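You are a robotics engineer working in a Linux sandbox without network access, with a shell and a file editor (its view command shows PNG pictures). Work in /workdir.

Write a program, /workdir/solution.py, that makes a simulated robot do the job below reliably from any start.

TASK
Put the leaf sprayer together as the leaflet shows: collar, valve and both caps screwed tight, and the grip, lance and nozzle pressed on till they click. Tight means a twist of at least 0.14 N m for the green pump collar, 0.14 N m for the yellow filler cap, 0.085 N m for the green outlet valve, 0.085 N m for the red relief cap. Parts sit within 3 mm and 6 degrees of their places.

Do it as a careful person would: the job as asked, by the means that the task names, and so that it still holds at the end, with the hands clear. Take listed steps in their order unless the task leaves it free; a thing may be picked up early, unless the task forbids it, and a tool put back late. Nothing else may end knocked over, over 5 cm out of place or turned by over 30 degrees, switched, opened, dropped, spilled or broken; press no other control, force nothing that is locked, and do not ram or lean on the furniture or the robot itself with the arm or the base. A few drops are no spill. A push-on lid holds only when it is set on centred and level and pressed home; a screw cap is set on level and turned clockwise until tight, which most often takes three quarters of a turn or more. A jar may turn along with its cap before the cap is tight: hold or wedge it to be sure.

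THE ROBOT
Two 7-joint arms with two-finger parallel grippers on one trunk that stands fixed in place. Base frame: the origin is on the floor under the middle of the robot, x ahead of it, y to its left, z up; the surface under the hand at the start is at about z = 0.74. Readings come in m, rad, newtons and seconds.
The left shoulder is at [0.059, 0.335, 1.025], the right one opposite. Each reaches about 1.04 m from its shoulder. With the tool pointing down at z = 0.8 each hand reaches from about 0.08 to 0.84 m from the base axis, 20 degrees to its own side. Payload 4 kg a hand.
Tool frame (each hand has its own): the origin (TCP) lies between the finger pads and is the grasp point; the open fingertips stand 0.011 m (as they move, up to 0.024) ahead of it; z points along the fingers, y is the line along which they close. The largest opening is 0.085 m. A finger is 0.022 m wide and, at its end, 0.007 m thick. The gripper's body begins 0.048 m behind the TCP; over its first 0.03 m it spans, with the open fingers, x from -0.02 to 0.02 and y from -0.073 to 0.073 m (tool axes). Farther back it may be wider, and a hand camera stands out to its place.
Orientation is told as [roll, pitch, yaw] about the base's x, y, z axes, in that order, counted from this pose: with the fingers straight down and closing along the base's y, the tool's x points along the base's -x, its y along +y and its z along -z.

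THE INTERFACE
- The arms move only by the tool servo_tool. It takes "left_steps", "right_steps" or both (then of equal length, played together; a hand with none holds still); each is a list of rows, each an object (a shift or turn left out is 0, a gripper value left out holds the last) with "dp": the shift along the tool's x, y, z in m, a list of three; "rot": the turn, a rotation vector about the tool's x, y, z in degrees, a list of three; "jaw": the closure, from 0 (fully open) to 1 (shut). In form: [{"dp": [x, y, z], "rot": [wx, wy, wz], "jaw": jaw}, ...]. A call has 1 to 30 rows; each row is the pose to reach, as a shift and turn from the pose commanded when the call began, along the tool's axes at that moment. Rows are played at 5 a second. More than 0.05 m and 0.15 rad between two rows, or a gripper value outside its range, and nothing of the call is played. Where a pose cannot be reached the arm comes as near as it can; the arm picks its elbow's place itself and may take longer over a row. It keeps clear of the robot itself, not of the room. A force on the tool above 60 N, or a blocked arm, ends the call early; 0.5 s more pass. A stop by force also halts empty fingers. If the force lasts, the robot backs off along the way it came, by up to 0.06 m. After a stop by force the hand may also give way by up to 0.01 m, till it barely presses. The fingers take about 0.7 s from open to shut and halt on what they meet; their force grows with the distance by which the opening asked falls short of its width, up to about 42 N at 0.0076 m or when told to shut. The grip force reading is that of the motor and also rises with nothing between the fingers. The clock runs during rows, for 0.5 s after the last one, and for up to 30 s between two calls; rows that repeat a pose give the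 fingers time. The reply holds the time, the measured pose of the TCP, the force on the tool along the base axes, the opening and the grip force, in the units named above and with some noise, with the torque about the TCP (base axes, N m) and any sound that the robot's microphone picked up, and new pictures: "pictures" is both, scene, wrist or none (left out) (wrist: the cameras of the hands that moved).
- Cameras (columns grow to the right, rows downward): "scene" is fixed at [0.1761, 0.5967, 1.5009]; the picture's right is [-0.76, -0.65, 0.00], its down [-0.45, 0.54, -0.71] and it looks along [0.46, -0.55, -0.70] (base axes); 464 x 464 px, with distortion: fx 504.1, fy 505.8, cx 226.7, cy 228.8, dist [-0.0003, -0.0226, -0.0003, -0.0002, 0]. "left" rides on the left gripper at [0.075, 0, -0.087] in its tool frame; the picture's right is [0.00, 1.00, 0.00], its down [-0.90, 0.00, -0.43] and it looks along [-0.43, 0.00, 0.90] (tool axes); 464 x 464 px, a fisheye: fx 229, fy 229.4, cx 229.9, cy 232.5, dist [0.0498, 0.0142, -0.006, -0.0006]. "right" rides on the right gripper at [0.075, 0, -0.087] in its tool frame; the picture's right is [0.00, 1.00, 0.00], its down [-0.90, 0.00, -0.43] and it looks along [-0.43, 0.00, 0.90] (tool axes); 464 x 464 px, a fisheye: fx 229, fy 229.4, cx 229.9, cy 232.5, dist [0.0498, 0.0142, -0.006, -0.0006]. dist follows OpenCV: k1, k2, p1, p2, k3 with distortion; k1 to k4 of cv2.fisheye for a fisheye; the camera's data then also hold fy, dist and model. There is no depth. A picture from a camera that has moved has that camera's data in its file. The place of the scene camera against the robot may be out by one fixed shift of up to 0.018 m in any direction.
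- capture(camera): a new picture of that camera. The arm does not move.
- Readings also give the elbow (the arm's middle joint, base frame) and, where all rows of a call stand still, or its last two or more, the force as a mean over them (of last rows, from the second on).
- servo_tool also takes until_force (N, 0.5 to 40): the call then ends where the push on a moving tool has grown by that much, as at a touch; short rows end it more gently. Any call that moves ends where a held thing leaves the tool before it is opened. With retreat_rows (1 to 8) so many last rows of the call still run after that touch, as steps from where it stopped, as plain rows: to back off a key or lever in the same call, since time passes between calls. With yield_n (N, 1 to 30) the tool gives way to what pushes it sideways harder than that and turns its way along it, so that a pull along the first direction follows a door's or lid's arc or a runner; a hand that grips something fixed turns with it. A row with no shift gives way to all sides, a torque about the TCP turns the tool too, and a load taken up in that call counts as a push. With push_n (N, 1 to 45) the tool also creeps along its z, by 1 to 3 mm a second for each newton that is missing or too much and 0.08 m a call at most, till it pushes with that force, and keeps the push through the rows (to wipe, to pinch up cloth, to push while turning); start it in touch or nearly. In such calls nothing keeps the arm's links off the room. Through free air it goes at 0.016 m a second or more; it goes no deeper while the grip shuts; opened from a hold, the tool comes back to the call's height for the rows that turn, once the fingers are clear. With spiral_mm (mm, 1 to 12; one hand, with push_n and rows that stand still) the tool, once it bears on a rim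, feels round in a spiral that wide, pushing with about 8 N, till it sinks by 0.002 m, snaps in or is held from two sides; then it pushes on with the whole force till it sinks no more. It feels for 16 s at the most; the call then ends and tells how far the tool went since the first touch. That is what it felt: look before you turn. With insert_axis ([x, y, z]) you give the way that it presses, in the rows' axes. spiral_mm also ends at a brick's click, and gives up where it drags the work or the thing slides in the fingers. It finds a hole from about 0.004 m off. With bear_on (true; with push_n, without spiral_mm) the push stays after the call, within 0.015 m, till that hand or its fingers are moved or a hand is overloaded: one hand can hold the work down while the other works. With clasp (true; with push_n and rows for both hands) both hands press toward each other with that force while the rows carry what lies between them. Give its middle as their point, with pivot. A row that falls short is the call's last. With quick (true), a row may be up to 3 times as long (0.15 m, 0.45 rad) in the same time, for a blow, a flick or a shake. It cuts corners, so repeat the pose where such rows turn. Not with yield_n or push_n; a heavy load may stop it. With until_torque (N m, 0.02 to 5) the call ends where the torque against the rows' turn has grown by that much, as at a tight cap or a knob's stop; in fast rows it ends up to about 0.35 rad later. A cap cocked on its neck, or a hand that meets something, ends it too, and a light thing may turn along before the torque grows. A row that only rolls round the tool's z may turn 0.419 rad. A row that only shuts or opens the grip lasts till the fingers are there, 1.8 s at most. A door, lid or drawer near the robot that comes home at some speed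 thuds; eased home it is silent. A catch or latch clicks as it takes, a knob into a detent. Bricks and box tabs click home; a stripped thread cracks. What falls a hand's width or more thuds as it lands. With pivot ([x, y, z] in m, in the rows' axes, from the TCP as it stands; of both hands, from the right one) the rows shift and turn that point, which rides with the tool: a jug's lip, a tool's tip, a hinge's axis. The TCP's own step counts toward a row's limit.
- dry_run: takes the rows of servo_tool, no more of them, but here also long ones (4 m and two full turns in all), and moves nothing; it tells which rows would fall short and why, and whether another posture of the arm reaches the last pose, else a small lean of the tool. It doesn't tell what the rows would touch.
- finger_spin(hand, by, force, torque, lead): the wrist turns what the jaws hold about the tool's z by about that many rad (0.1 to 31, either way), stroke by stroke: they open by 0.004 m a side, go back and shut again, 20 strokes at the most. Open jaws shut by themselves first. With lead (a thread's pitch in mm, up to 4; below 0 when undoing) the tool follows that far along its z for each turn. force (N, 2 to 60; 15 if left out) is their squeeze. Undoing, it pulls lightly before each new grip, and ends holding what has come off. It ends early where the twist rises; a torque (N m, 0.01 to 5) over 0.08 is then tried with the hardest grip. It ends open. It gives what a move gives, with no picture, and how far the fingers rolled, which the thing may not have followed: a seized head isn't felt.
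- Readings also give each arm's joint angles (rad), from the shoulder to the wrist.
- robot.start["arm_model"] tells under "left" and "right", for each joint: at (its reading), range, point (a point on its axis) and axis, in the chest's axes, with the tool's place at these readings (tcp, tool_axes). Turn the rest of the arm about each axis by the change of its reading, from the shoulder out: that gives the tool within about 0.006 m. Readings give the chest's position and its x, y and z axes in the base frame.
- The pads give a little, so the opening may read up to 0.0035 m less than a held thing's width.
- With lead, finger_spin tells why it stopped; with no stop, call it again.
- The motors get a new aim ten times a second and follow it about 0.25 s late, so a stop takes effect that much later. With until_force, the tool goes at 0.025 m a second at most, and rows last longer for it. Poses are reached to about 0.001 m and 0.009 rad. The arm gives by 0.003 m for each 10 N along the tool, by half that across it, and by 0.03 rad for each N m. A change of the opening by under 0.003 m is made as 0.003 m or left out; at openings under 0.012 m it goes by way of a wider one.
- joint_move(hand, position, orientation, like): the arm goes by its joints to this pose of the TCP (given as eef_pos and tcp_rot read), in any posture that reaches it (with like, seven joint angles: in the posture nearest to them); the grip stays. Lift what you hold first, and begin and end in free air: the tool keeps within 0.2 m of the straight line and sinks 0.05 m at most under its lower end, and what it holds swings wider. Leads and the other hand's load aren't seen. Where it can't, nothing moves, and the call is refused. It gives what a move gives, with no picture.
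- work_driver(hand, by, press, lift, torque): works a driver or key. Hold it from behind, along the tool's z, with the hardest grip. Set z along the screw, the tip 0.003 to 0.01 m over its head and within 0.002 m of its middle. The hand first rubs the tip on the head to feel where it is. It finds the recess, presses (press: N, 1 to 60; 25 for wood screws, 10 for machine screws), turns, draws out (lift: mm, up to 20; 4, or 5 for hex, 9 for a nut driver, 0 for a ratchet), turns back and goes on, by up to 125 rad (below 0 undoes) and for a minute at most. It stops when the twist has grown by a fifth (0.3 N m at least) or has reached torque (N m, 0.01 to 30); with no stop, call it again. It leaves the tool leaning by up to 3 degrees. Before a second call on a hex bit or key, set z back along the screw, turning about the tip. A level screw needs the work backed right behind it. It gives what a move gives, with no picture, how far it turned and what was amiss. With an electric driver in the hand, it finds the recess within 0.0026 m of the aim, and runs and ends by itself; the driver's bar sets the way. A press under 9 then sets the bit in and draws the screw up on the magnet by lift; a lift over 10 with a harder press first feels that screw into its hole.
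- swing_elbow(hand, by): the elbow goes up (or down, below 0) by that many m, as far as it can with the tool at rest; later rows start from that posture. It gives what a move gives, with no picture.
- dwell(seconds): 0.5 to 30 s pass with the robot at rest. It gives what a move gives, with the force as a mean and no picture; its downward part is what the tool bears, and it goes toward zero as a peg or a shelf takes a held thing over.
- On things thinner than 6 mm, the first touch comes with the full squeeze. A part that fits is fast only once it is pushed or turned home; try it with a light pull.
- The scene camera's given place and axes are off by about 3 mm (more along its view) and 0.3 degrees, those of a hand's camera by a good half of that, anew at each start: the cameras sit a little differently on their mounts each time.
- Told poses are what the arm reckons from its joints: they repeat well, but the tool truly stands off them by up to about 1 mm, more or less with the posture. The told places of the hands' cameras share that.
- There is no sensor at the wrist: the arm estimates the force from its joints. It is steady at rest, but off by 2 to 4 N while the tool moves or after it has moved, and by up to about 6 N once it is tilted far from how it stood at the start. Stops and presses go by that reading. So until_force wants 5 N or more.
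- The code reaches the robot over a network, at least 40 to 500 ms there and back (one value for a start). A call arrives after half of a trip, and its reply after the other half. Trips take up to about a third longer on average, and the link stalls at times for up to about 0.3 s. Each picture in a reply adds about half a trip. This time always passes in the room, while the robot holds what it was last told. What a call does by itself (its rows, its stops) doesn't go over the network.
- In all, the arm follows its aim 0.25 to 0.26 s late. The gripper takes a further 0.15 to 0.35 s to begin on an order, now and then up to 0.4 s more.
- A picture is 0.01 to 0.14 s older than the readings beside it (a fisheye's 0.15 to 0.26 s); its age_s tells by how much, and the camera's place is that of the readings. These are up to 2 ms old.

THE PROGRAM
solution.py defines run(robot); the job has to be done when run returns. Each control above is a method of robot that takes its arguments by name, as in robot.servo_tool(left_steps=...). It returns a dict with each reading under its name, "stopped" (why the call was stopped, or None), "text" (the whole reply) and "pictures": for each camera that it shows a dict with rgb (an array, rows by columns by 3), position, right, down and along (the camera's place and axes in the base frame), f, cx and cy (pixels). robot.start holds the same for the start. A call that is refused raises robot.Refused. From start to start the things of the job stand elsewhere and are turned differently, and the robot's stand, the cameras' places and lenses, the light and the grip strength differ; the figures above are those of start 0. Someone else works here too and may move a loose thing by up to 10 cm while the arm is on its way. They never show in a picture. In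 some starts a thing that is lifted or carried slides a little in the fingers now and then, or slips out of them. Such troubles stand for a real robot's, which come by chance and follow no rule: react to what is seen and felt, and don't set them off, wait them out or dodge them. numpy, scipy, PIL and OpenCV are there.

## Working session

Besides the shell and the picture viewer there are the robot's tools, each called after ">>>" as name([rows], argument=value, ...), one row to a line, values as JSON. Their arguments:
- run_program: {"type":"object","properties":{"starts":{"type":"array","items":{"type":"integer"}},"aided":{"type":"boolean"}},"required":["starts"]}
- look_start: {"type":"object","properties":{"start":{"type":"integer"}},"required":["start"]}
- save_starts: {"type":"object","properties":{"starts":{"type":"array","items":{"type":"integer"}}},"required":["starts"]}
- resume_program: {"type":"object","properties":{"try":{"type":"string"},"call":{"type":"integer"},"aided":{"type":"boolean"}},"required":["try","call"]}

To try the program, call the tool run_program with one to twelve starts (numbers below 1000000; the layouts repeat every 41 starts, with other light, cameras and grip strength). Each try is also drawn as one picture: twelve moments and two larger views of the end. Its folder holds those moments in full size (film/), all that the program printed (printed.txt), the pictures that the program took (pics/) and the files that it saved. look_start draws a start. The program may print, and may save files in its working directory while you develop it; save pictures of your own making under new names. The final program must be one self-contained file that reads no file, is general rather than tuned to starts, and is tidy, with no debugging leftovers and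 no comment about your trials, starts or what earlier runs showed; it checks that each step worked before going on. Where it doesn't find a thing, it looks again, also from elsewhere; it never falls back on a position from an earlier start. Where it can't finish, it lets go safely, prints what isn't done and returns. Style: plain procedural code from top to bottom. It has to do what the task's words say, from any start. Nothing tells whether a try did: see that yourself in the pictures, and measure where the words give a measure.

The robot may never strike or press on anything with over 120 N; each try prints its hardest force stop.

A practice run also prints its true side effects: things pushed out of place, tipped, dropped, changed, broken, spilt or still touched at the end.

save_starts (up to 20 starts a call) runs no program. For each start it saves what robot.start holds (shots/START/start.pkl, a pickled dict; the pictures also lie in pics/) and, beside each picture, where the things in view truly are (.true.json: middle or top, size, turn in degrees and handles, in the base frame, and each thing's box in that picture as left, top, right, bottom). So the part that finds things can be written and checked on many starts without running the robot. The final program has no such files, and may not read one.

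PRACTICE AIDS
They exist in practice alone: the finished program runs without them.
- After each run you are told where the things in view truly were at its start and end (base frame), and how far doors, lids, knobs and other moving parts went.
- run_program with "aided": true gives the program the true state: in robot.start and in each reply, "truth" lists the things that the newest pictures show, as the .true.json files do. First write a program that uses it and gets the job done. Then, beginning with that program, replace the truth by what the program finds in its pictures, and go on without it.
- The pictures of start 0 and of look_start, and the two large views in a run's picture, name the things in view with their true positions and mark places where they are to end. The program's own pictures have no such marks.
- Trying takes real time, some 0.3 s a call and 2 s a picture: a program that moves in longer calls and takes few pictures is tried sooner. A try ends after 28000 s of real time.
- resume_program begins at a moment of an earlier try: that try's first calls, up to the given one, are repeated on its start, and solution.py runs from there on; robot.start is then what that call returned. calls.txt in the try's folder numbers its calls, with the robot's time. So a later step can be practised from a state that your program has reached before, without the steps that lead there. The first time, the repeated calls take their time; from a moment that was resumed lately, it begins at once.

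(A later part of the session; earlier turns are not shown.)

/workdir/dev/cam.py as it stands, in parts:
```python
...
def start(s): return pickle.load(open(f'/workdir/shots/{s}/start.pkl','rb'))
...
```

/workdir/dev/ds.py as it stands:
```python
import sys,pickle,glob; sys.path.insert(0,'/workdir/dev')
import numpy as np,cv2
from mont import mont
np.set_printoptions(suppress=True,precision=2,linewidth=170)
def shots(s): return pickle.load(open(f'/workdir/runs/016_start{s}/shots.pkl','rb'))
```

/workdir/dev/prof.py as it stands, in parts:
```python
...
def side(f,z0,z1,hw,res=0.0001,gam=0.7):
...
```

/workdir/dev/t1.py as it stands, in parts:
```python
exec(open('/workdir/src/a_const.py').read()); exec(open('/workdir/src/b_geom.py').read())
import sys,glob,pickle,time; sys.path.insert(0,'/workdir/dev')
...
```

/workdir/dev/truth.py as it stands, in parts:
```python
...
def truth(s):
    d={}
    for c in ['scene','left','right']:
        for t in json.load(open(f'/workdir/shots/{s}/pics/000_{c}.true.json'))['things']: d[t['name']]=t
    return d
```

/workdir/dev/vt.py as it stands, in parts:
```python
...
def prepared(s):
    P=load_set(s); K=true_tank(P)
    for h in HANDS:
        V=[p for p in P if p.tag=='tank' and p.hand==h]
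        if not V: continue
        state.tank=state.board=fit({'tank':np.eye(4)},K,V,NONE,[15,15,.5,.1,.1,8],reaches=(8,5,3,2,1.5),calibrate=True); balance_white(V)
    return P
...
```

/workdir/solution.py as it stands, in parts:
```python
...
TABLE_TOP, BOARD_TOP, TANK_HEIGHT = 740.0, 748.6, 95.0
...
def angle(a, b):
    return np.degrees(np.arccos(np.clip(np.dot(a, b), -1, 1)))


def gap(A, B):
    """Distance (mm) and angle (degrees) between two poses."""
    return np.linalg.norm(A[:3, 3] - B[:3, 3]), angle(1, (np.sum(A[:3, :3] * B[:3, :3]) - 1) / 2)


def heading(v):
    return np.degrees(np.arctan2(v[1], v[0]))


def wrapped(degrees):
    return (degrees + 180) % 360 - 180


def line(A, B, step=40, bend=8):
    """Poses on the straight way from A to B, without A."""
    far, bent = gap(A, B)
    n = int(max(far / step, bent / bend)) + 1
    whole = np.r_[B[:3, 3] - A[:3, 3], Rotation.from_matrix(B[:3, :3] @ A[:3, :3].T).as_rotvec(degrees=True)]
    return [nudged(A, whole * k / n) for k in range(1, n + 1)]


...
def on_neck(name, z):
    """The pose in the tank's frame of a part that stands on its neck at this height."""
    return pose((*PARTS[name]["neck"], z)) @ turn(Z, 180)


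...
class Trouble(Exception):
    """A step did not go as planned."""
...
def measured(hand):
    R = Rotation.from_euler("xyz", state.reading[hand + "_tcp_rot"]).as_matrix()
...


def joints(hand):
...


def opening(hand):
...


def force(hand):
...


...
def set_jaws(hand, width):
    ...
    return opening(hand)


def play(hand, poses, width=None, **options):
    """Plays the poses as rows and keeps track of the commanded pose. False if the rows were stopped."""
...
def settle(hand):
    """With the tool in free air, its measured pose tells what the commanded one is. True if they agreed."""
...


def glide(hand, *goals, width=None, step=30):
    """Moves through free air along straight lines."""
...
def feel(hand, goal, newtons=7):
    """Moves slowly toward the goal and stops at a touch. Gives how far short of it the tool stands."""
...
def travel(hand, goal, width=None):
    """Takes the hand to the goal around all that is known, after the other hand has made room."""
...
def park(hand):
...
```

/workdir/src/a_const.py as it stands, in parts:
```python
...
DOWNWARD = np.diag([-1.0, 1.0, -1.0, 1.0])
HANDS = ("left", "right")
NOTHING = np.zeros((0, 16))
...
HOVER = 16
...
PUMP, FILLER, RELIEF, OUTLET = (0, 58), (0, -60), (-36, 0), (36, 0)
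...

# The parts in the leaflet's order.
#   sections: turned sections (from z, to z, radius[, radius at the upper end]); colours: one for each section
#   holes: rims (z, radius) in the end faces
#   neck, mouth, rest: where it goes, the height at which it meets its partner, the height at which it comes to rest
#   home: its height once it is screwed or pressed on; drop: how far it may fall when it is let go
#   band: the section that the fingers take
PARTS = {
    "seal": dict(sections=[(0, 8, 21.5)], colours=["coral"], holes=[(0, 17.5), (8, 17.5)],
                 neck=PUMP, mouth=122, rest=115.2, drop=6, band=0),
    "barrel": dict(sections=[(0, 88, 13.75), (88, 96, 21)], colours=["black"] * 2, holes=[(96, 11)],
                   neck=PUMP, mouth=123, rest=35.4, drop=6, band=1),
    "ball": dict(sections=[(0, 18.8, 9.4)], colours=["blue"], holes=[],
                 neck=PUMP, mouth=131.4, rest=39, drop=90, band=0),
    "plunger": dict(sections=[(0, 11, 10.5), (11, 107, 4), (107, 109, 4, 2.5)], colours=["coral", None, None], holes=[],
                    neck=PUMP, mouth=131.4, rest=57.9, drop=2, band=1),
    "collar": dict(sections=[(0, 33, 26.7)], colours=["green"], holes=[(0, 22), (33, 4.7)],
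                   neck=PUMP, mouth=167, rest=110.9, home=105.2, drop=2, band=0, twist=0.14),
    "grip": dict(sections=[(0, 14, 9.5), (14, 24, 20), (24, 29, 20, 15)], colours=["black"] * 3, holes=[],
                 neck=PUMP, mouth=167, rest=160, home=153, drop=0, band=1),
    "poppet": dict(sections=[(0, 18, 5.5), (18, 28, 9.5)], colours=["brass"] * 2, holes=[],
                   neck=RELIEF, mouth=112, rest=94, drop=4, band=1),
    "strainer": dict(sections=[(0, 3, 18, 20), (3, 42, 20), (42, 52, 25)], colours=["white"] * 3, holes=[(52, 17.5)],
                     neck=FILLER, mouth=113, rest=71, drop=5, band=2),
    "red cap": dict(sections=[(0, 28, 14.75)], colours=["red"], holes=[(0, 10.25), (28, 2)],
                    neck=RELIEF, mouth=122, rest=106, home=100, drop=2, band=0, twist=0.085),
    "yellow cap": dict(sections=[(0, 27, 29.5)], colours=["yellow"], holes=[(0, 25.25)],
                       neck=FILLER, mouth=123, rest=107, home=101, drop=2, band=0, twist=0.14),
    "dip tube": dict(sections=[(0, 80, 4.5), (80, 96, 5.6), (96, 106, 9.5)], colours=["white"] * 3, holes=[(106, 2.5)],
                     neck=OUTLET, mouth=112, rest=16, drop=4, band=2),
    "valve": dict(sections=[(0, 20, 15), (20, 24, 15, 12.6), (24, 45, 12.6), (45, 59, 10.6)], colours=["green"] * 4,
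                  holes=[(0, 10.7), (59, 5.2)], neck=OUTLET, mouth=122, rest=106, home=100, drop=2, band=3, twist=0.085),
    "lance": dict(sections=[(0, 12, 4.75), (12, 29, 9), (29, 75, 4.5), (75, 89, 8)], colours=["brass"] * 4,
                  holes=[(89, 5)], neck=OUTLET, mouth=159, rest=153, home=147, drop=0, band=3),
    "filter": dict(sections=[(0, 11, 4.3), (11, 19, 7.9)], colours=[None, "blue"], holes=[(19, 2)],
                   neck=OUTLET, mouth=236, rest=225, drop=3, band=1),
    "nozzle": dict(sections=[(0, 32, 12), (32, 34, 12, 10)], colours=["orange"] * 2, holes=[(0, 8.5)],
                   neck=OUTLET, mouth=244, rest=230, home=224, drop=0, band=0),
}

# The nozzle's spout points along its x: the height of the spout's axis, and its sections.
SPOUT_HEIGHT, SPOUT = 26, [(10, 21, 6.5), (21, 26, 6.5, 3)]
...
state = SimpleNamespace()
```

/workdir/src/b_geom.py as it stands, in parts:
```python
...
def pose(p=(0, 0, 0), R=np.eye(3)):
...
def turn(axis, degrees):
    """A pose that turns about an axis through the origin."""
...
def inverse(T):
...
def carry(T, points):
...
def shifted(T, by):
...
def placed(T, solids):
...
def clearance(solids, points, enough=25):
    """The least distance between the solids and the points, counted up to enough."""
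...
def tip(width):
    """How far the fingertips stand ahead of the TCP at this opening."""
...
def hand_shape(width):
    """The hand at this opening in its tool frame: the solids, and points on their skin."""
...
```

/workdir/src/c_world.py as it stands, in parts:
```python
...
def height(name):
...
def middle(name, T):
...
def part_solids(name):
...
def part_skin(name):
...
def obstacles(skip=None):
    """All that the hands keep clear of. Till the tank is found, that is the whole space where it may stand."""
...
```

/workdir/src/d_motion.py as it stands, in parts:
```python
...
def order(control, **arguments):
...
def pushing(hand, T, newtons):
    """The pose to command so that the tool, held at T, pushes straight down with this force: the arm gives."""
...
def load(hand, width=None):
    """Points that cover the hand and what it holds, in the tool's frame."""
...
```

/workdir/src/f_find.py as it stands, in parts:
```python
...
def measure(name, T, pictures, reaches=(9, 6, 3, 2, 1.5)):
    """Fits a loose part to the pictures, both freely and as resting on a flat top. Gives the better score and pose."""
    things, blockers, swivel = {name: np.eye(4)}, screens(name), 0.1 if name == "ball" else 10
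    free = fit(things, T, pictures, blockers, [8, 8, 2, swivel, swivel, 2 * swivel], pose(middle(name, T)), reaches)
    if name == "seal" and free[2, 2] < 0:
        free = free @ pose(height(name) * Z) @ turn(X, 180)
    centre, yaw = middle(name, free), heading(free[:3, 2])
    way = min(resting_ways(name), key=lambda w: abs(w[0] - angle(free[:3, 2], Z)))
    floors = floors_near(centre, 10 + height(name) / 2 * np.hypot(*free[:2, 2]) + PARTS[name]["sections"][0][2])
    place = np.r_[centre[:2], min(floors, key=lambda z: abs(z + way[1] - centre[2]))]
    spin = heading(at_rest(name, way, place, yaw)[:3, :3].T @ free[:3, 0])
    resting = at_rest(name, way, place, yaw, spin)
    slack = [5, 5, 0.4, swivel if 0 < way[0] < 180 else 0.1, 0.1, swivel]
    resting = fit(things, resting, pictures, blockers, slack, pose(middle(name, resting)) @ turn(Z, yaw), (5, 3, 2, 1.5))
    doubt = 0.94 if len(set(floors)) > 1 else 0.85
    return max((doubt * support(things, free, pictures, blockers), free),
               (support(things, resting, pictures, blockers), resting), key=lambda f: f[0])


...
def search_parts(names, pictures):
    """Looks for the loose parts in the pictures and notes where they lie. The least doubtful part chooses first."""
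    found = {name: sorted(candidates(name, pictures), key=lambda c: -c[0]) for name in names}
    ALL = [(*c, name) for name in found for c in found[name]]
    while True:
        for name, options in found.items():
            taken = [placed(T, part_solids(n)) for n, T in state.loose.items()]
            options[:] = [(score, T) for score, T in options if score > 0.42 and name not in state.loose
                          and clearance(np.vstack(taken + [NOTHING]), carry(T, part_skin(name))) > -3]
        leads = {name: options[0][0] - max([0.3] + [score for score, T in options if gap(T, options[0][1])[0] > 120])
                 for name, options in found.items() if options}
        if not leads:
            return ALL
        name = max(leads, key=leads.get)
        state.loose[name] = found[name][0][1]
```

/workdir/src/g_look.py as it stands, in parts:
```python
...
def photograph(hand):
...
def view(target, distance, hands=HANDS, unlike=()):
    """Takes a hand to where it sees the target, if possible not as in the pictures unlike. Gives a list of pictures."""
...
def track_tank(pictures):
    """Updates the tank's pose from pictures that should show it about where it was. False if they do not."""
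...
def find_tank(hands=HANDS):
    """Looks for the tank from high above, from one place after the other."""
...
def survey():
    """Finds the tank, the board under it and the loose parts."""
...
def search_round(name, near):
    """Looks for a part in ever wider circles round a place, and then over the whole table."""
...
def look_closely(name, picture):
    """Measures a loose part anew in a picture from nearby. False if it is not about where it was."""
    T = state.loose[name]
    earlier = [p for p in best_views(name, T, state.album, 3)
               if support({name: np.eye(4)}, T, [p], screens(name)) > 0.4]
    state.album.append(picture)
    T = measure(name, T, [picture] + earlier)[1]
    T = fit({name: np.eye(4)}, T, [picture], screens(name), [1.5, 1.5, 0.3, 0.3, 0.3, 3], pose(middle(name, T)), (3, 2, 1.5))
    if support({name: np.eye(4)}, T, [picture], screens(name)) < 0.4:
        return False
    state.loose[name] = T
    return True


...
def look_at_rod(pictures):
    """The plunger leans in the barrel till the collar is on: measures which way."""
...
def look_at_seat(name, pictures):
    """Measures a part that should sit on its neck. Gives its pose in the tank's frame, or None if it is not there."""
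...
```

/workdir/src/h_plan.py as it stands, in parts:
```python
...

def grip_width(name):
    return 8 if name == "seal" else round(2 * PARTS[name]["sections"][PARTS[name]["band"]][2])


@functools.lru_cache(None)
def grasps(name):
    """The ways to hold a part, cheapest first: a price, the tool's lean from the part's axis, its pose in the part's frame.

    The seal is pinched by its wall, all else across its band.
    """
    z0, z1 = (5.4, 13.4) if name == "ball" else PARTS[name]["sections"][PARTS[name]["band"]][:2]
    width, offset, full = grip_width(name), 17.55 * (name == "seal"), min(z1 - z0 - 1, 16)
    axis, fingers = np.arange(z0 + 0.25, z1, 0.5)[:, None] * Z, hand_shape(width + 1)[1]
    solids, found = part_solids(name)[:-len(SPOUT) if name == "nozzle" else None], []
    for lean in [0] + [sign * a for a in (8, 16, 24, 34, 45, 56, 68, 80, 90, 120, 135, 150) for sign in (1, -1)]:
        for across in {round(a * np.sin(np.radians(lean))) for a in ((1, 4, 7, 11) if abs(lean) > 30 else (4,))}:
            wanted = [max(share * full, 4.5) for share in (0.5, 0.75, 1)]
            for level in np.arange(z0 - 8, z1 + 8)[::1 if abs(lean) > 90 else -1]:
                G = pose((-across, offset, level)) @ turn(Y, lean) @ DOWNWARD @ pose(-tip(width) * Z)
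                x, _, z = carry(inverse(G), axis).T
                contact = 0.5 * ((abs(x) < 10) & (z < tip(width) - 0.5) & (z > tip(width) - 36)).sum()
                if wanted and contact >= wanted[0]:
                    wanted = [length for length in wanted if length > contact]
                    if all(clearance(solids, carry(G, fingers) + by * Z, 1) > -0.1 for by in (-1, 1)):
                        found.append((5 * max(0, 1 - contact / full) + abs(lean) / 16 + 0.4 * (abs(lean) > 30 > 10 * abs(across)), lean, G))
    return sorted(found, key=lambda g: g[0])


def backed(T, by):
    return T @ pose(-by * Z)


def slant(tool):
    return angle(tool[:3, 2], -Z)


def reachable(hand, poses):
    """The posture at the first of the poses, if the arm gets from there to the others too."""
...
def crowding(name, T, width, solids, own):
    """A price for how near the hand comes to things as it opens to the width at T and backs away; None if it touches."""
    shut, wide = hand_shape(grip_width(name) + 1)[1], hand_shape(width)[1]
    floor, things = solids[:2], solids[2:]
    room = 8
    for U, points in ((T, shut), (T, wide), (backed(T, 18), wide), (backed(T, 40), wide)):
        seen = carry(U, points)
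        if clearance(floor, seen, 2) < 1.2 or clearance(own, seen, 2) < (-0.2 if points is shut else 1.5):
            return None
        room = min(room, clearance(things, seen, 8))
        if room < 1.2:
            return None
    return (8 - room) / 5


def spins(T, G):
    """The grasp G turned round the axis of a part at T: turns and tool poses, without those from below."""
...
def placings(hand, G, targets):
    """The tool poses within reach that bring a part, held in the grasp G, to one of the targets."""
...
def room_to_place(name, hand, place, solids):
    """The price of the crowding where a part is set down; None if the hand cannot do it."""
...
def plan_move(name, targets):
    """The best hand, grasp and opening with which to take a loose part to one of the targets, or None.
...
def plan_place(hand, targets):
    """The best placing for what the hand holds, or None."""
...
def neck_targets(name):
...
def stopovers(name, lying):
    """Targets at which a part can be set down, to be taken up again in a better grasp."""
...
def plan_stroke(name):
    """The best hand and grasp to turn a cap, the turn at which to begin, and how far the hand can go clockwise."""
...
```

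```bash
cd /workdir && python3 - <<'E'
import re
s=open('src/a_const.py').read()
a=s.index('# The parts in the leaflet'); b=s.index("# The nozzle's spout")
s=s[:a]+'''# The parts in the leaflet's order.
#   sections: turned sections (from z, to z, radius[, radius at the upper end]); colours: one for each section
#   holes: rims (z, radius) in the end faces
#   width, bands: the opening at which the fingers hold it, and the stretches of its axis where they may
#   neck, mouth, rest: where it goes, the height at which it meets its partner, the height at which it comes to rest
#   drop: how far it may fall when it is let go; home: its height once it is screwed or pressed on
#   twist: the least twist in N m, for those that are screwed on
PARTS = {
    "seal": dict(sections=[(0, 8, 21.5)], colours=["coral"], holes=[(0, 17.5), (8, 17.5)],
                 width=8, bands=[(0, 8)], neck=PUMP, mouth=122, rest=115.2, drop=7.5),
    "barrel": dict(sections=[(0, 88, 13.75), (88, 96, 21)], colours=["black"] * 2, holes=[(96, 11)],
                   width=42, bands=[(88, 96)], neck=PUMP, mouth=123, rest=35.4, drop=6),
    "ball": dict(sections=[(0, 18.8, 9.4)], colours=["blue"], holes=[],
                 width=19, bands=[(5.4, 13.4)], neck=PUMP, mouth=131.4, rest=39, drop=91),
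    "plunger": dict(sections=[(0, 11, 10.5), (11, 107, 4), (107, 109, 4, 2.5)], colours=["coral", None, None], holes=[],
                    width=8, bands=[(75, 107)], neck=PUMP, mouth=131.4, rest=57.9, drop=0),
    "collar": dict(sections=[(0, 33, 26.7)], colours=["green"], holes=[(0, 22), (33, 4.7)],
                   width=54, bands=[(0, 33)], neck=PUMP, mouth=167, rest=110.9, drop=1, home=105.2, twist=0.14),
    "grip": dict(sections=[(0, 14, 9.5), (14, 24, 20), (24, 29, 20, 15)], colours=["black"] * 3, holes=[],
                 width=40, bands=[(14, 24)], neck=PUMP, mouth=167, rest=160, drop=0, home=153),
    "poppet": dict(sections=[(0, 18, 5.5), (18, 28, 9.5)], colours=["brass"] * 2, holes=[],
                   width=19, bands=[(18, 28)], neck=RELIEF, mouth=112, rest=94, drop=4),
    "strainer": dict(sections=[(0, 3, 18, 20), (3, 42, 20), (42, 52, 25)], colours=["white"] * 3, holes=[(52, 17.5)],
                     width=50, bands=[(42, 52)], neck=FILLER, mouth=113, rest=71, drop=5),
    "red cap": dict(sections=[(0, 28, 14.75)], colours=["red"], holes=[(0, 10.25), (28, 2)],
                    width=30, bands=[(0, 28)], neck=RELIEF, mouth=122, rest=106, drop=1, home=100, twist=0.085),
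    "yellow cap": dict(sections=[(0, 27, 29.5)], colours=["yellow"], holes=[(0, 25.25)],
                       width=59, bands=[(0, 27)], neck=FILLER, mouth=123, rest=107, drop=1, home=101, twist=0.14),
    "dip tube": dict(sections=[(0, 80, 4.5), (80, 96, 5.6), (96, 106, 9.5)], colours=["white"] * 3, holes=[(106, 2.5)],
                     width=19, bands=[(96, 106)], neck=OUTLET, mouth=112, rest=16, drop=4),
    "valve": dict(sections=[(0, 20, 15), (20, 24, 15, 12.6), (24, 45, 12.6), (45, 59, 10.6)], colours=["green"] * 4,
                  holes=[(0, 10.7), (59, 5.2)],
                  width=21, bands=[(45, 59)], neck=OUTLET, mouth=122, rest=106, drop=1, home=100, twist=0.085),
    "lance": dict(sections=[(0, 12, 4.75), (12, 29, 9), (29, 75, 4.5), (75, 89, 8)], colours=["brass"] * 4, holes=[(89, 5)],
                  width=16, bands=[(75, 89)], neck=OUTLET, mouth=159, rest=153, drop=0, home=147),
    "filter": dict(sections=[(0, 11, 4.3), (11, 19, 7.9)], colours=[None, "blue"], holes=[(19, 2)],
                   width=16, bands=[(11, 19)], neck=OUTLET, mouth=236, rest=225, drop=1),
    "nozzle": dict(sections=[(0, 32, 12), (32, 34, 12, 10)], colours=["orange"] * 2, holes=[(0, 8.5)],
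                   width=24, bands=[(0, 32), (0, 17)], neck=OUTLET, mouth=244, rest=230, drop=0, home=224),
}

'''+s[b:]
open('src/a_const.py','w').write(s)
s=open('src/h_plan.py').read()
a=s.index('def grip_width'); b=s.index('def backed')
s=s[:a]+'''def grip_width(name):
    return PARTS[name]["width"]


def band_grasps(name, z0, z1, lean, across):
    """The shallowest grasps at this lean that touch half, three quarters and all of a band: their shares and poses."""
    width, full = grip_width(name), min(z1 - z0 - 1, 16)
    axis, wanted = np.arange(z0 + 0.25, z1, 0.5)[:, None] * Z, [max(share * full, 4.5) for share in (0.5, 0.75, 1)]
    solids = part_solids(name)[:-len(SPOUT) if name == "nozzle" else None]
    levels = np.arange(z0 - 8, z1 + 8) if abs(lean) > 90 or z1 < height(name) / 1.9 else np.arange(z1 + 8, z0 - 8, -1)
    for level in levels:
        G = pose((-across, 17.55 * (name == "seal"), level)) @ turn(Y, lean) @ DOWNWARD @ pose(-tip(width) * Z)
        x, _, z = carry(inverse(G), axis).T
        contact = 0.5 * ((abs(x) < 10) & (z < tip(width) - 0.5) & (z > tip(width) - 36)).sum()
        if wanted and contact >= wanted[0]:
            wanted = [length for length in wanted if length > contact]
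            if all(clearance(solids, carry(G, hand_shape(width + 1)[1]) + by * Z, 1) > -0.1 for by in (-1, 1)):
                yield min(contact / full, 1), G


@functools.lru_cache(None)
def grasps(name):
    """The ways to hold a part, cheapest first: a price, the tool's lean from the part's axis, its pose in the part's frame.

    The seal is pinched by its wall, all else across its axis.
    """
    found = []
    for lean in [0] + [sign * a for a in (8, 16, 24, 34, 45, 56, 68, 80, 90, 120, 135, 150) for sign in (1, -1)]:
        for depth in (1, 4, 7, 11) if abs(lean) > 30 else (4,):
            for band in PARTS[name]["bands"]:
                found += [(5 * (1 - share) + abs(lean) / 16 + (depth == 1), lean, G)
                          for share, G in band_grasps(name, *band, lean, depth * np.sin(np.radians(lean)))]
    return sorted(found, key=lambda g: g[0])


'''+s[b:]
open('src/h_plan.py','w').write(s)
E
export OMP_NUM_THREADS=1 OPENBLAS_NUM_THREADS=1; (python3 dev/t11.py 18 19 > /tmp/a.txt 2>&1 & python3 dev/t11.py 7 9 12 > /tmp/b.txt 2>&1; wait); cat /tmp/a.txt /tmp/b.txt | grep -E 'seal|valve|filter|nozzle|strainer|red|barrel|NO|Err|line'
```

```text
18 seal 59  l slant 15>7 cam+13 tipz 3 w16 q6 0.5 1.3 t 0.5 0.8 0.0
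18 barrel 213  l slant 16>15 cam-27 tipz 89 w16 q6 1.2 1.1 t 0.2 0.4 0.0
18 strainer 237  r slant 16>15 cam+27 tipz 43 w16 q6 1.1 0.8 t 0.3 0.6 0.0
18 red cap 225  r slant 0>0 cam+0 tipz 11 w16 q6 0.7 1.2 | r slant 0 span 100 t 0.2 0.3 0.8
18 valve 84  r slant 26>68 cam+92 tipz 57 w16 q6 1.2 1.6 | r slant 0 span 310 t 0.2 0.3 0.1
18 filter 237  STAGE l slant 44>45 cam+70 tipz 9 w16 q6 0.8 1.1 l slant 0>89 cam+99 tipz 23 w16 q6 0.8 1.7 t 0.2 4.7 0.0
18 nozzle 426  r slant 1>90 cam-99 tipz 6 w16 q6 0.8 1.8 t 0.4 0.7 0.0
19 seal 59  r slant 16>0 cam+0 tipz 2 w16 q6 0.5 1.3 t 0.0 1.0 0.0
19 barrel 213  l slant 29>56 cam+82 tipz 96 w16 q6 1.5 1.4 t 0.0 1.3 0.0
19 strainer 237  r slant 40>44 cam+70 tipz 49 w16 q6 1.4 0.8 t 0.0 0.9 0.0
19 red cap 225  r slant 0>0 cam+0 tipz 11 w16 q6 0.7 1.2 | r slant 0 span 100 t 0.0 0.1 0.8
19 valve 84  r slant 27>68 cam-92 tipz 57 w16 q6 0.7 1.6 | r slant 0 span 310 t 0.0 0.3 0.1
19 filter 237  r slant 16>15 cam-27 tipz 12 w16 q6 0.7 1.5 t 0.0 0.8 0.0
19 nozzle 426  r slant 8>7 cam+13 tipz 15 w16 q6 0.6 1.4 t 0.0 0.2 0.0
7 seal 59  l slant 45>45 cam-70 tipz 10 w16 q6 1.7 1.3 t 0.5 0.8 0.0
7 barrel 213  l slant 16>15 cam-27 tipz 89 w16 q6 1.1 1.2 t 0.2 0.2 0.0
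7 strainer 237  r slant 8>7 cam+13 tipz 42 w16 q6 1.1 1.2 t 0.2 0.3 0.0
7 red cap 225  r slant 0>0 cam+0 tipz 11 w16 q6 0.7 1.4 | r slant 0 span 100 t 0.2 0.4 0.6
7 valve 84  r slant 39>56 cam+82 tipz 56 w16 q6 0.6 1.4 | r slant 15 span 90 t 0.2 0.4 0.2
7 filter 237  l slant 23>23 cam+40 tipz 12 w16 q6 0.5 1.2 t 0.2 0.7 0.0
7 nozzle 426  r slant 18>80 cam-98 tipz 2 w16 q6 1.2 1.5 t 0.5 0.7 0.0
9 seal 59  l slant 0>0 cam+0 tipz 2 w16 q6 0.6 1.2 t 0.0 0.5 0.0
9 barrel 213  l slant 30>55 cam+82 tipz 96 w16 q6 1.5 1.6 t 0.0 1.3 0.0
9 strainer 237  r slant 8>7 cam+13 tipz 42 w16 q6 1.1 1.0 t 0.0 0.5 0.0
9 red cap 225  r slant 1>89 cam-99 tipz 22 w16 q6 0.5 1.6 | r slant 0 span 100 t 0.0 1.4 0.7
9 valve 84  r slant 26>68 cam+92 tipz 57 w16 q6 0.5 1.6 | r slant 0 span 320 t 0.0 0.2 0.1
9 filter 237  l slant 15>15 cam+27 tipz 12 w16 q6 1.1 1.3 t 0.0 0.6 0.0
9 nozzle 426  r slant 11>79 cam-98 tipz 5 w16 q6 0.5 1.6 t 0.0 0.8 0.0
12 seal 59  NONE t 0.0 2.0 0.0
12 barrel 213  l slant 7>7 cam+13 tipz 88 w16 q6 1.2 1.3 t 0.0 0.1 0.0
12 strainer 237  NONE t 0.0 0.4 0.0
12 red cap 225  r slant 0>0 cam+0 tipz 11 w16 q6 0.7 1.2 | r slant 0 span 100 t 0.0 0.6 0.7
12 valve 84  r slant 15>90 cam+99 tipz 59 w16 q6 0.5 1.7 | r slant 7 span 160 t 0.0 0.9 0.1
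12 filter 237  r slant 16>15 cam-27 tipz 12 w16 q6 0.9 1.4 t 0.0 0.7 0.0
12 nozzle 426  r slant 7>8 cam+14 tipz 15 w16 q6 0.7 1.5 t 0.0 0.1 0.0
```

```bash
cd /workdir && cat > dev/t12.py <<'E'
exec(open('/workdir/dev/vt.py').read())
REF=pickle.load(open('/workdir/dev/ref.pkl','rb'))[0]
for s,n in ((7,'seal'),(12,'seal'),(12,'strainer')):
    P=prepared(s); state.loose={n:T for n,T in REF[s].items() if n in PARTS}; state.at_work='left'; state.done=[]
    T=state.loose[n]; print(s,n,middle(n,T),T[:3,2],'tank',state.tank[:3,3])
    print({m:round(clearance(placed(U,part_solids(m)),carry(T,part_skin(n)),80)) for m,U in state.loose.items() if m!=n and clearance(placed(U,part_solids(m)),carry(T,part_skin(n)),80)<80})
    sol=obstacles(n); own=placed(T,part_solids(n))
    for base,lean,G in grasps(n)[:14 if n=='seal' else 0]:
        r=[]
        for h in HANDS:
            ok=[(sp,t) for sp,t in spins(T,G) if reachable(h,[t,backed(t,45),shifted(t,35*Z)]) is not None]
            cl=[1 for sp,t in ok if crowding(n,t,grip_width(n)+9,sol,own) is not None]
            pl=placings(h,G,neck_targets(n)); r+=[len(ok),len(cl),len(pl),sum(room_to_place(n,h,p,sol) is not None for p in pl)]
        print(round(base,2),lean,carry(G,tip(8)*Z),r)
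    if n!='seal':
      for base,lean,G in grasps(n):
        r=[]
        for h in HANDS:
            ok=[(sp,t) for sp,t in spins(T,G) if slant(t)<66 and reachable(h,[t,backed(t,45),shifted(t,35*Z)]) is not None]
            cl=[1 for sp,t in ok if crowding(n,t,grip_width(n)+9,sol,own) is not None]; r+=[len(ok),len(cl)]
        if r[0]+r[2] and base<5: print(round(base,2),lean,carry(G,tip(8)*Z),r)
E
python3 dev/t12.py
```

```text
7 seal [493.11 -33.71 743.2 ] [-0. -0.  1.] tank [709.48 -48.72 748.62]
{}
0.0 0 [ 0.   17.55  0.  ] [22, 0, 0, 0, 22, 0, 0, 0]
0.5 8 [-0.56 17.55  0.  ] [22, 0, 7, 0, 21, 0, 6, 0]
0.5 -8 [ 0.56 17.55  0.  ] [22, 0, 5, 0, 22, 0, 3, 0]
1.07 0 [ 0.   17.55  2.  ] [22, 0, 0, 0, 22, 0, 0, 0]
1.57 8 [-0.56 17.55  2.  ] [22, 0, 7, 0, 21, 0, 6, 0]
1.57 -8 [ 0.56 17.55  2.  ] [22, 0, 5, 0, 22, 0, 3, 0]
1.79 0 [ 0.   17.55  3.  ] [22, 22, 0, 0, 22, 22, 0, 0]
2.12 34 [-6.15 17.55  4.  ] [15, 0, 10, 0, 21, 0, 10, 0]
2.12 -34 [ 6.15 17.55  4.  ] [16, 0, 9, 0, 17, 0, 9, 0]
2.29 8 [-0.56 17.55  3.  ] [22, 0, 7, 5, 21, 0, 6, 3]
2.29 -8 [ 0.56 17.55  3.  ] [22, 0, 5, 4, 22, 0, 3, 2]
2.43 16 [-1.1  17.55  3.  ] [21, 0, 10, 0, 21, 0, 9, 0]
2.43 -16 [ 1.1  17.55  3.  ] [23, 0, 7, 0, 23, 0, 7, 0]
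2.81 45 [-7.78 17.55  7.  ] [13, 0, 11, 0, 13, 0, 10, 0]
12 seal [514.95  42.92 751.39] [-0.  0.  1.] tank [ 659.89 -100.29  749.34]
{}
0.0 0 [ 0.   17.55  0.  ] [21, 0, 7, 0, 22, 0, 22, 0]
0.5 8 [-0.56 17.55  0.  ] [21, 0, 10, 0, 21, 0, 17, 0]
0.5 -8 [ 0.56 17.55  0.  ] [23, 0, 8, 0, 22, 0, 15, 0]
1.07 0 [ 0.   17.55  2.  ] [21, 0, 7, 0, 22, 0, 22, 19]
1.57 8 [-0.56 17.55  2.  ] [21, 0, 10, 0, 21, 0, 17, 0]
1.57 -8 [ 0.56 17.55  2.  ] [23, 0, 8, 0, 22, 0, 15, 0]
1.79 0 [ 0.   17.55  3.  ] [21, 0, 6, 0, 22, 0, 22, 18]
2.12 34 [-6.15 17.55  4.  ] [19, 0, 12, 0, 16, 0, 13, 0]
2.12 -34 [ 6.15 17.55  4.  ] [16, 0, 10, 0, 15, 0, 12, 0]
2.29 8 [-0.56 17.55  3.  ] [21, 0, 10, 8, 21, 0, 17, 14]
2.29 -8 [ 0.56 17.55  3.  ] [23, 0, 8, 6, 22, 0, 15, 12]
2.43 16 [-1.1  17.55  3.  ] [21, 0, 11, 0, 21, 0, 15, 0]
2.43 -16 [ 1.1  17.55  3.  ] [23, 0, 9, 0, 23, 0, 13, 0]
2.81 45 [-7.78 17.55  7.  ] [14, 0, 11, 0, 13, 0, 12, 0]
12 strainer [ 868.17 -269.01  763.53] [0.98 0.16 0.11] tank [ 659.89 -100.29  749.34]
{}
```

```bash
cd /workdir && python3 - <<'E'
s=open('src/f_find.py').read()
s=s.replace("slack = [5, 5, 0.4, swivel if","slack = [5, 5, 0.1, swivel if")
s=s.replace("    ALL = [(*c, name) for name in found for c in found[name]]\n","").replace("            return ALL\n","            return\n")
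open('src/f_find.py','w').write(s)
s=open('src/h_plan.py').read()
s=s.replace("clearance(floor, seen, 2) < 1.2","clearance(floor, seen, 2) < 0.7")
s=s.replace("for share, G in band_grasps(name, *band, lean, depth * np.sin(np.radians(lean)))]","for share, G in band_grasps(name, *band, lean, depth * np.sin(np.radians(lean)))]")
s=s.replace('''    return sorted(found, key=lambda g: g[0])


def backed''','''    return sorted([g for g in found if name != "seal" or abs(g[1]) < 30], key=lambda g: g[0])


def backed''')
open('src/h_plan.py','w').write(s)
s=open('src/g_look.py').read()
s=s.replace("[1.5, 1.5, 0.3, 0.3, 0.3, 3]","[1.5, 1.5, 0.1, 0.3, 0.3, 3]")
open('src/g_look.py','w').write(s)
E
cat > src/i_steps.py <<'E'


# ---------------------------------------------------------------- handling the parts

def holds(hand, name):
    """Whether the fingers stand as far apart as the part is wide."""
    return -4.2 < opening(hand) - grip_width(name) < 1.8


def let_go(hand, extra=8):
    """Opens the fingers a little and backs away."""
    state.held.pop(hand, None)
    set_jaws(hand, opening(hand) + extra)
    glide(hand, backed(state.aim[hand], 45), step=20)


def take(name, plan):
    """Measures a loose part from nearby, grips it and lifts it."""
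    hand, before = plan.hand, state.loose[name]
    travel(hand, backed(before @ plan.grasp, 45), plan.width)
    if not look_closely(name, photograph(hand)):
        search_round(name, middle(name, before))
        raise Trouble("the %s was not where it had been" % name)
    tool = state.loose[name] @ plan.grasp
    far, bent = gap(before @ plan.grasp, tool)
    if far > 8 or bent > 10 or crowding(name, tool, plan.width, obstacles(name), NOTHING) is None:
        raise Trouble("the %s lies otherwise than it seemed" % name)
    if feel(hand, backed(tool, 36), tool) > 2.5:
        glide(hand, backed(tool, 45))
        raise Trouble("the fingers met something on their way to the %s" % name)
    set_jaws(hand, 0)
    if not holds(hand, name):
        let_go(hand, max(plan.width - opening(hand), 8))
        raise Trouble("the fingers missed the %s" % name)
    state.held[hand] = name, inverse(plan.grasp)
    del state.loose[name]
    glide(hand, shifted(state.aim[hand], 35 * Z), step=15)


def check_hold(hand):
    """Looks how the part sits in the fingers. Gives the picture."""
    picture, name = photograph(hand), state.held[hand][0]
    if not holds(hand, name) or not look_in_hand(hand, picture):
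        raise Trouble("the %s has slipped" % name)
    return picture


def tool_for(hand, T):
    """The tool's pose that brings the held part to T; a round part may keep its turn about its axis."""
    name, H = state.held[hand]
    now = state.aim[hand] @ H
    spin = 0 if name == "nozzle" else heading(T[:3, :3].T @ now[:3, 0])
    return T @ turn(Z, spin) @ inverse(H)


def bring(hand, targets):
    """Carries the held part to above the best of the targets, and gives that and a picture from there."""
    name = state.held[hand][0]
    for attempt in range(3):
        place = plan_place(hand, targets)
        if place is None:
            raise Trouble("the %s cannot be set down in this grasp" % name)
        before = state.held[hand][1]
        travel(hand, shifted(place.tool, place.target.rise * Z))
        picture = check_hold(hand)
        far, bent = gap(inverse(before), inverse(state.held[hand][1]))
        if far < 2.5 and bent < 4:
            break
    return place.target, picture


def set_down(hand, targets):
    """Puts the held part down at one of the targets."""
    name = state.held[hand][0]
    target = bring(hand, targets)[0]
    feel(hand, tool_for(hand, shifted(target.pose, -Z)), step=2.5)
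    state.loose[name] = measured(hand) @ state.held[hand][1]
    let_go(hand)
    state.album = []
    if not look_closely(name, photograph(hand)):
        search_round(name, middle(name, state.loose[name]))


def way_in(name, offset):
    """The poses through which a part goes onto its neck, in the tank's frame. The collar first meets the leaning rod."""
    part = PARTS[name]
    low = part["rest"] + (part["drop"] if name == "ball" else -1.5)
    if name != "collar":
        return [shifted(on_neck(name, z), offset) for z in (part["mouth"] + 3, max(part["mouth"] - 5, low), low)]
    rod = carry(state.mounted["plunger"], height("plunger") * Z)
    aside = offset + (rod - on_neck(name, 0)[:3, 3]) * [1, 1, 0]
    return [shifted(on_neck(name, z), share * aside)
            for z, share in ((part["mouth"] + 3, 1), (rod[2] - 24, 1), (rod[2] - 32, 1), (rod[2] - 33, 0), (low, 0))]


def lower(hand, way):
    """Lowers the held part along the way till it meets something: slowly where it enters. Gives the height it got to."""
    poses, before = [], state.aim[hand]
    for k, T in enumerate(way):
        tool = tool_for(hand, state.tank @ T)
        poses, before = poses + line(before, tool, 2 if 0 < k and gap(before, tool)[0] < 16 else 4.5), tool
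    play(hand, poses, until_force=7)
    return (inverse(state.tank) @ measured(hand) @ state.held[hand][1])[2, 3]


def insert(hand, name):
    """Sets the held part on its neck. Where it catches on the rim, it is lifted and tried a little to one side."""
    part = PARTS[name]
    picture = bring(hand, neck_targets(name))[1]
    for offset in (0 * X, 0 * X, 1.5 * X, -1.5 * X, 1.5 * Y, -1.5 * Y):
        if not track_tank([picture]):
            relocate_tank([hand])
            picture = bring(hand, neck_targets(name))[1]
        if lower(hand, way_in(name, offset)) < part["rest"] + part["drop"] + 2:
            return
        above = (inverse(state.tank) @ measured(hand) @ state.held[hand][1])[2, 3]
        glide(hand, shifted(state.aim[hand], max(part["mouth"] + 8 - above, 5) * Z))
        picture = check_hold(hand)
    raise Trouble("the %s does not go in" % name)


def press(hand, newtons):
    """Pushes straight down from where the tool stands, harder and harder till a click is heard, and eases off again."""
    state.clicked, start = False, measured(hand)
    for push in newtons:
        way = line(state.aim[hand], pushing(hand, measured(hand), push), 3)
        play(hand, way + way[-1:] * 2)
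        if state.clicked:
            break
    here = shifted(start, (measured(hand)[2, 3] - start[2, 3]) * Z)
    play(hand, line(state.aim[hand], here, 6) + [here])
    return state.clicked


def twist(hand):
    """The torque with which a cap resists being turned clockwise."""
    return state.reading[hand + "_ft_torque"][2]


def stroke(name, plan, tool):
    """Grips the cap at the tool pose, bears down so that the tank stays put, and turns. True once the cap is tight."""
    hand, wanted = plan.hand, PARTS[name]["twist"] + 0.13
    axis = (tool @ inverse(plan.grasp))[:3, 3]

    def turned(by):
        return pose(axis - by / 120 * Z) @ turn(Z, -by) @ pose(-axis) @ tool

    set_jaws(hand, 0)
    if not holds(hand, name):
        let_go(hand)
        raise Trouble("the fingers missed the %s" % name)
    play(hand, line(state.aim[hand], pushing(hand, tool, 16), 4) + [pushing(hand, tool, 16)])
    idle, by = twist(hand), 0
    while by < plan.span - 3 and twist(hand) - idle < wanted:
        if twist(hand) - idle < 0.12:
            play(hand, [pushing(hand, turned(a), 16) for a in np.arange(by + 6, plan.span + 1, 6)[:30]] or
                 [pushing(hand, turned(plan.span), 16)], until_torque=wanted - 0.05)
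        else:
            play(hand, [pushing(hand, turned(by + 4), 16)] * 2)
        now = heading(tool[:3, 1]) - heading(measured(hand)[:3, 1])
        by += max(wrapped(now - by - 90) + 90, 0.5)
    tight = twist(hand) - idle >= wanted
    here = turned(by)
    play(hand, line(state.aim[hand], here, 6) + [here])
    set_jaws(hand, grip_width(name) + 9)
    settle(hand)
    return tight


def screw(name):
    """Turns a cap clockwise, stroke by stroke, till it is tight."""
    plan = plan_stroke(name)
    if plan is None:
        raise Trouble("no hand can turn the %s" % name)
    hand = plan.hand

    def tool_at(yaw):
        return state.tank @ on_neck(name, state.mounted[name][2, 3]) @ turn(Z, yaw) @ plan.grasp

    travel(hand, backed(tool_at(plan.yaw), 40), grip_width(name) + 9)
    for total in range(0, 1500, plan.span):
        if not track_tank([photograph(hand)]):
            raise Trouble("the tank is not where it was")
        tool = tool_at(plan.yaw)
        if feel(hand, *([backed(tool, 32)] if total == 0 else []), tool) > 2.5:
            raise Trouble("the fingers met something on their way to the %s" % name)
        tight = stroke(name, plan, tool)
        state.mounted[name][2, 3] = max(state.mounted[name][2, 3] - plan.span / 120, PARTS[name]["home"])
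        if tight:
            state.mounted[name][2, 3] = PARTS[name]["home"]
            glide(hand, backed(state.aim[hand], 40))
            return
        axis, end = (state.aim[hand] @ inverse(plan.grasp))[:3, 3], state.aim[hand]
        step = 20 if abs(plan.grasp[2, 2]) > 0.9999 else 8
        back = [pose(axis) @ turn(Z, a) @ pose(-axis) @ end for a in np.linspace(0, plan.span, int(plan.span / step) + 2)[1:]]
        play(hand, back + back[-1:])
        settle(hand)
    raise Trouble("the %s does not get tight" % name)


def check_seat(hand, name):
    """Looks whether a part that was let go sits on its neck. If not, it counts as loose again."""
    pictures, expected = [photograph(hand)], state.mounted[name]
    track_tank(pictures)
    if name == "ball" or name == "plunger" and look_at_rod(pictures):
        return
    for attempt in range(2):
        T = look_at_seat(name, pictures)
        if T is not None and gap(T, expected)[0] < 3 and angle(T[:3, 2], Z) < 6:
            return
        pictures += view(middle(name, state.tank @ expected), 60, [hand], pictures)
    del state.mounted[name]
    search_round(name, middle(name, state.tank @ expected))
    raise Trouble("the %s does not sit right" % name)


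def fetch(name):
    """Takes a part in a grasp that suits its place, setting it down on the way where that is needed. Gives the hand."""
    for attempt in range(3):
        if name not in state.loose:
            search_round(name, state.lost.get(name, carry(state.board, -150 * X)))
        for targets in (neck_targets(name), stopovers(name, False), stopovers(name, True)):
            plan = plan_move(name, targets)
            if plan:
                break
        else:
            raise Trouble("no hand can take the %s" % name)
        take(name, plan)
        if targets[0].rise != HOVER:
            return plan.hand
        set_down(plan.hand, targets)
    raise Trouble("no grasp suits the %s" % name)


def mount(name):
    """One step of the leaflet."""
    part = PARTS[name]
    if name not in state.mounted:
        hand = fetch(name)
        insert(hand, name)
        pressed = "home" in part and "twist" not in part
        if pressed and not press(hand, (16, 26, 36)):
            raise Trouble("the %s does not click" % name)
        let_go(hand)
        state.mounted[name] = on_neck(name, part["home" if pressed else "rest"])
        if name == "collar":
            state.mounted["plunger"] = on_neck("plunger", PARTS["plunger"]["rest"])
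        check_seat(hand, name)
    if "twist" in part:
        screw(name)


def recover():
    """After a step has gone wrong: sets down what is still held, notes where a part was lost, and frees the hand."""
    for hand, (name, H) in list(state.held.items()):
        state.lost[name] = middle(name, measured(hand) @ H)
        for lying in (False, True):
            if holds(hand, name) and hand in state.held and plan_place(hand, stopovers(name, lying)):
                set_down(hand, stopovers(name, lying))
        if hand in state.held:
            let_go(hand)


def relocate_tank(hands=HANDS):
    """Looks at the tank from above where it was, and searches for it if it is not there."""
    pictures = view(carry(state.tank, 115 * Z), 110, hands)
    if not (pictures and track_tank(pictures)):
        find_tank(hands)


def begin(robot):
    state.robot, state.reading, state.clicked, state.at_work = robot, robot.start, False, None
    state.aim, state.mount = {hand: measured(hand) for hand in HANDS}, {hand: np.eye(4) for hand in HANDS}
    state.held, state.loose, state.lost, state.mounted, state.white = {}, {}, {}, {}, {}
    state.tank, state.board, state.album, state.done = None, None, [], []


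def assemble():
    for name in PARTS:
        for attempt in range(6 * (name not in state.done)):
            try:
                mount(name)
                state.done.append(name)
                break
            except Trouble as trouble:
                print("Trying again:", trouble)
                recover()
        if name not in state.done:
            return


def run(robot):
    begin(robot)
    try:
        survey()
        assemble()
    except Trouble as trouble:
        print("Giving up:", trouble)
    for hand in HANDS:
        park(hand)
    missing = [name for name in PARTS if name not in state.done]
    print("Not done: " + ", ".join(missing) if missing else "The sprayer is put together.")
E
cat > dev/log.py <<'E'


# ---- development logging
import pickle, time, traceback, copy, os
np.set_printoptions(suppress=True, precision=1, linewidth=200)
TRUE={'seal':'pump seal','barrel':'pump barrel','ball':'valve ball','plunger':'pump plunger','collar':'green pump collar','grip':'black pump grip','poppet':'relief poppet','strainer':'filler strainer','red cap':'red relief cap','yellow cap':'yellow filler cap','dip tube':'dip tube','valve':'green outlet valve','lance':'brass lance','filter':'nozzle filter','nozzle':'orange nozzle'}
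D=SimpleNamespace(f=None,n=0,pic=0,truth={},depth=0,step='')
def L(*a):
    if D.f is None: D.f=open('log.txt','a')
    D.f.write('%6.1f '%state.reading['time']+' '*D.depth+' '.join(str(x) for x in a)+'\n'); D.f.flush()
def snapshot(): return {k:v for k,v in vars(state).items() if k not in('robot','album','reading')}|{'reading':{k:v for k,v in state.reading.items() if k not in('pictures',)}}
class Spy:
    def __init__(s,r): s.r=r; s.Refused=r.Refused; s.start=r.start
    def __getattr__(s,c):
        def call(**k):
            r=getattr(s.r,c)(**k); D.n+=1
            if r.get('truth'): D.truth={t['name']:t for t in r['truth']}
            if c=='capture': return r
            h=k.get('hand') or ('left' if 'left_steps' in k else 'right' if 'right_steps' in k else state.at_work or 'left')
            old,state.reading=state.reading,r; T=measured(h)
            p=carry(inverse(state.tank),T[:3,3]) if state.tank is not None else T[:3,3]
            L('#%d'%D.n,c[:5],h[0],len(k.get(h+'_steps',[])),{a:b for a,b in k.items() if a.startswith(('until','push','spir'))} or '','p',p,'sl %.0f yaw %.1f'%(slant(T),heading(T[:3,1])),'F',force(h),'Tz %.2f'%r[h+'_ft_torque'][2],'w %.1f'%opening(h),'q',joints(h)[[1,2,5,6]],
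              'HEARD %s'%r['heard'] if r.get('heard') else '','STOP '+r['stopped'][:150] if r['stopped'] else '')
            if r['stopped']: open('stops.txt','a').write('#%d %s\n'%(D.n,r['text']))
            return r
        return call
def tdiff(name,T):
    t=D.truth.get(TRUE[name])
    if not t or T is None: return ''
    return 'err %s tilt %.0f/%d'%(carry(T,[7*(name=='nozzle'),0,height(name)/2])-np.array(t['centre'])*1000,angle(T[:3,2],Z),t['tilt'])+(' yaw %.0f/%d'%(heading(T[:3,0]),t['yaw']) if name=='nozzle' else '')
def ttank():
    t=D.truth.get('sprayer tank')
    return t and pose([t['centre'][0]*1000,t['centre'][1]*1000,BOARD_TOP])@turn(Z,t['yaw']+90)@pose((0,25.5,0))
def tseat(name):
    t=D.truth.get(TRUE[name]); K=ttank()
    return '' if not t or K is None else 'TRUE seat %s tilt %d yaw %d'%(carry(inverse(K),np.array(t['centre'])*1000)-[*PARTS[name]['neck'],height(name)/2],t['tilt'],t['yaw'])
def wrap(fn,after=None,enter=False):
    f=globals()[fn]
    def g(*a,**k):
        if enter: L('>',fn,*[x for x in a if isinstance(x,(str,int,float))]); D.depth+=1
        t=time.process_time()
        try: r=f(*a,**k)
        except Trouble as e: L('TROUBLE in',fn,e); raise
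        finally: D.depth-=enter
        if after: L(fn,after(r,*a),'cpu %.1f'%(time.process_time()-t))
        return r
    globals()[fn]=g
_dev=developed
def developed(hand,shot):
    p=_dev(hand,shot); D.pic+=1; p.id=D.pic; os.makedirs('snap',exist_ok=True)
    pickle.dump(dict(snapshot(),picture=dict(vars(p),rgb=np.uint8(p.rgb)),truth=D.truth,step=D.step),open('snap/%03d.pkl'%D.pic,'wb')); L('picture',D.pic); return p
_sup=support
def support(*a): D.sup=_sup(*a); return D.sup
def _tank(r,*a):
    K=ttank(); return '%s sup %.2f at %s %.1f'%(r,D.sup,state.tank[:3,3],heading(state.tank[:3,0]))+('' if K is None else ' err %s %.1f'%(state.tank[:3,3]-K[:3,3],wrapped(heading(state.tank[:3,0])-heading(K[:3,0]))))
wrap('track_tank',_tank)
wrap('look_closely',lambda r,n,p:'%s sup %.2f %s'%(r,D.sup,tdiff(n,state.loose[n])))
_lih=look_in_hand
def look_in_hand(h,p):
    n,H=state.held[h]; r=_lih(h,p); H2=state.held[h][1]; c=(tip(grip_width(n))-6)*Z; M=H2@inverse(H)
    L('look_in_hand',r,'sup %.2f'%D.sup,'moved',carry(M,c)-c,Rotation.from_matrix(M[:3,:3]).as_rotvec(degrees=True),tdiff(n,measured(h)@H2),'| before',tdiff(n,measured(h)@H)); return r
wrap('look_at_rod',lambda r,p:'%s sup %.2f top %s %s'%(r,D.sup,carry(state.mounted['plunger'],109*Z),tdiff('plunger',state.tank@state.mounted['plunger'])))
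wrap('look_at_seat',lambda r,n,p:'%s sup %.2f %s'%(r if r is None else (r[:3,3],round(angle(r[:3,2],Z),1),round(heading(r[:3,0]),1)),D.sup,tseat(n)))
wrap('search_parts',lambda r,ns,p:'missing %s'%[n for n in ns if n not in state.loose])
wrap('plan_move',lambda r,n,t:r and '%s slant %.0f lean %.0f w %d'%(r.hand,slant(state.loose[n]@r.grasp),slant(r.grasp),r.width))
wrap('plan_stroke',lambda r,n:r and '%s lean %.0f yaw %d span %d'%(r.hand,slant(r.grasp),r.yaw,r.span))
wrap('lower',lambda r,h,w:'z %.1f'%r)
wrap('calibrate',lambda r,h:'%s %s white %s'%(state.mount[h][:3,3],Rotation.from_matrix(state.mount[h][:3,:3]).as_rotvec(degrees=True)*10,state.white[h]))
for fn in 'survey take insert set_down screw stroke check_seat search_round recover park find_tank relocate_tank'.split(): wrap(fn,enter=True)
wrap('press',lambda r,*a:r,True)
wrap('travel')
_mount=mount
def mount(name):
    D.step=name; os.makedirs('snap',exist_ok=True); k=0
    while os.path.exists('snap/step_%s_%d.pkl'%(name,k)): k+=1
    pickle.dump(dict(snapshot(),call=D.n),open('snap/step_%s_%d.pkl'%(name,k),'wb')); L('=== MOUNT',name,'call',D.n); _mount(name)
_run=run
def run(robot):
    t=time.time()
    try: _run(Spy(robot))
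    except Exception: L(traceback.format_exc()); print(traceback.format_exc()[-600:])
    L('END real %.0f cpu %.0f'%(time.time()-t,time.process_time()))
E
cat src/[a-z]_*.py dev/log.py > solution.py && python3 -c "exec(open('solution.py').read())" && head -5 runs/016_start0/calls.txt; grep -n "row's line" -r runs/01[1-5]*/printed.txt | head -3 | cut -c1-400
```

```text
1 3.8 s servo_tool
2 7.5 s servo_tool
3 8.0 s capture
4 10.4 s servo_tool
5 10.8 s capture
```

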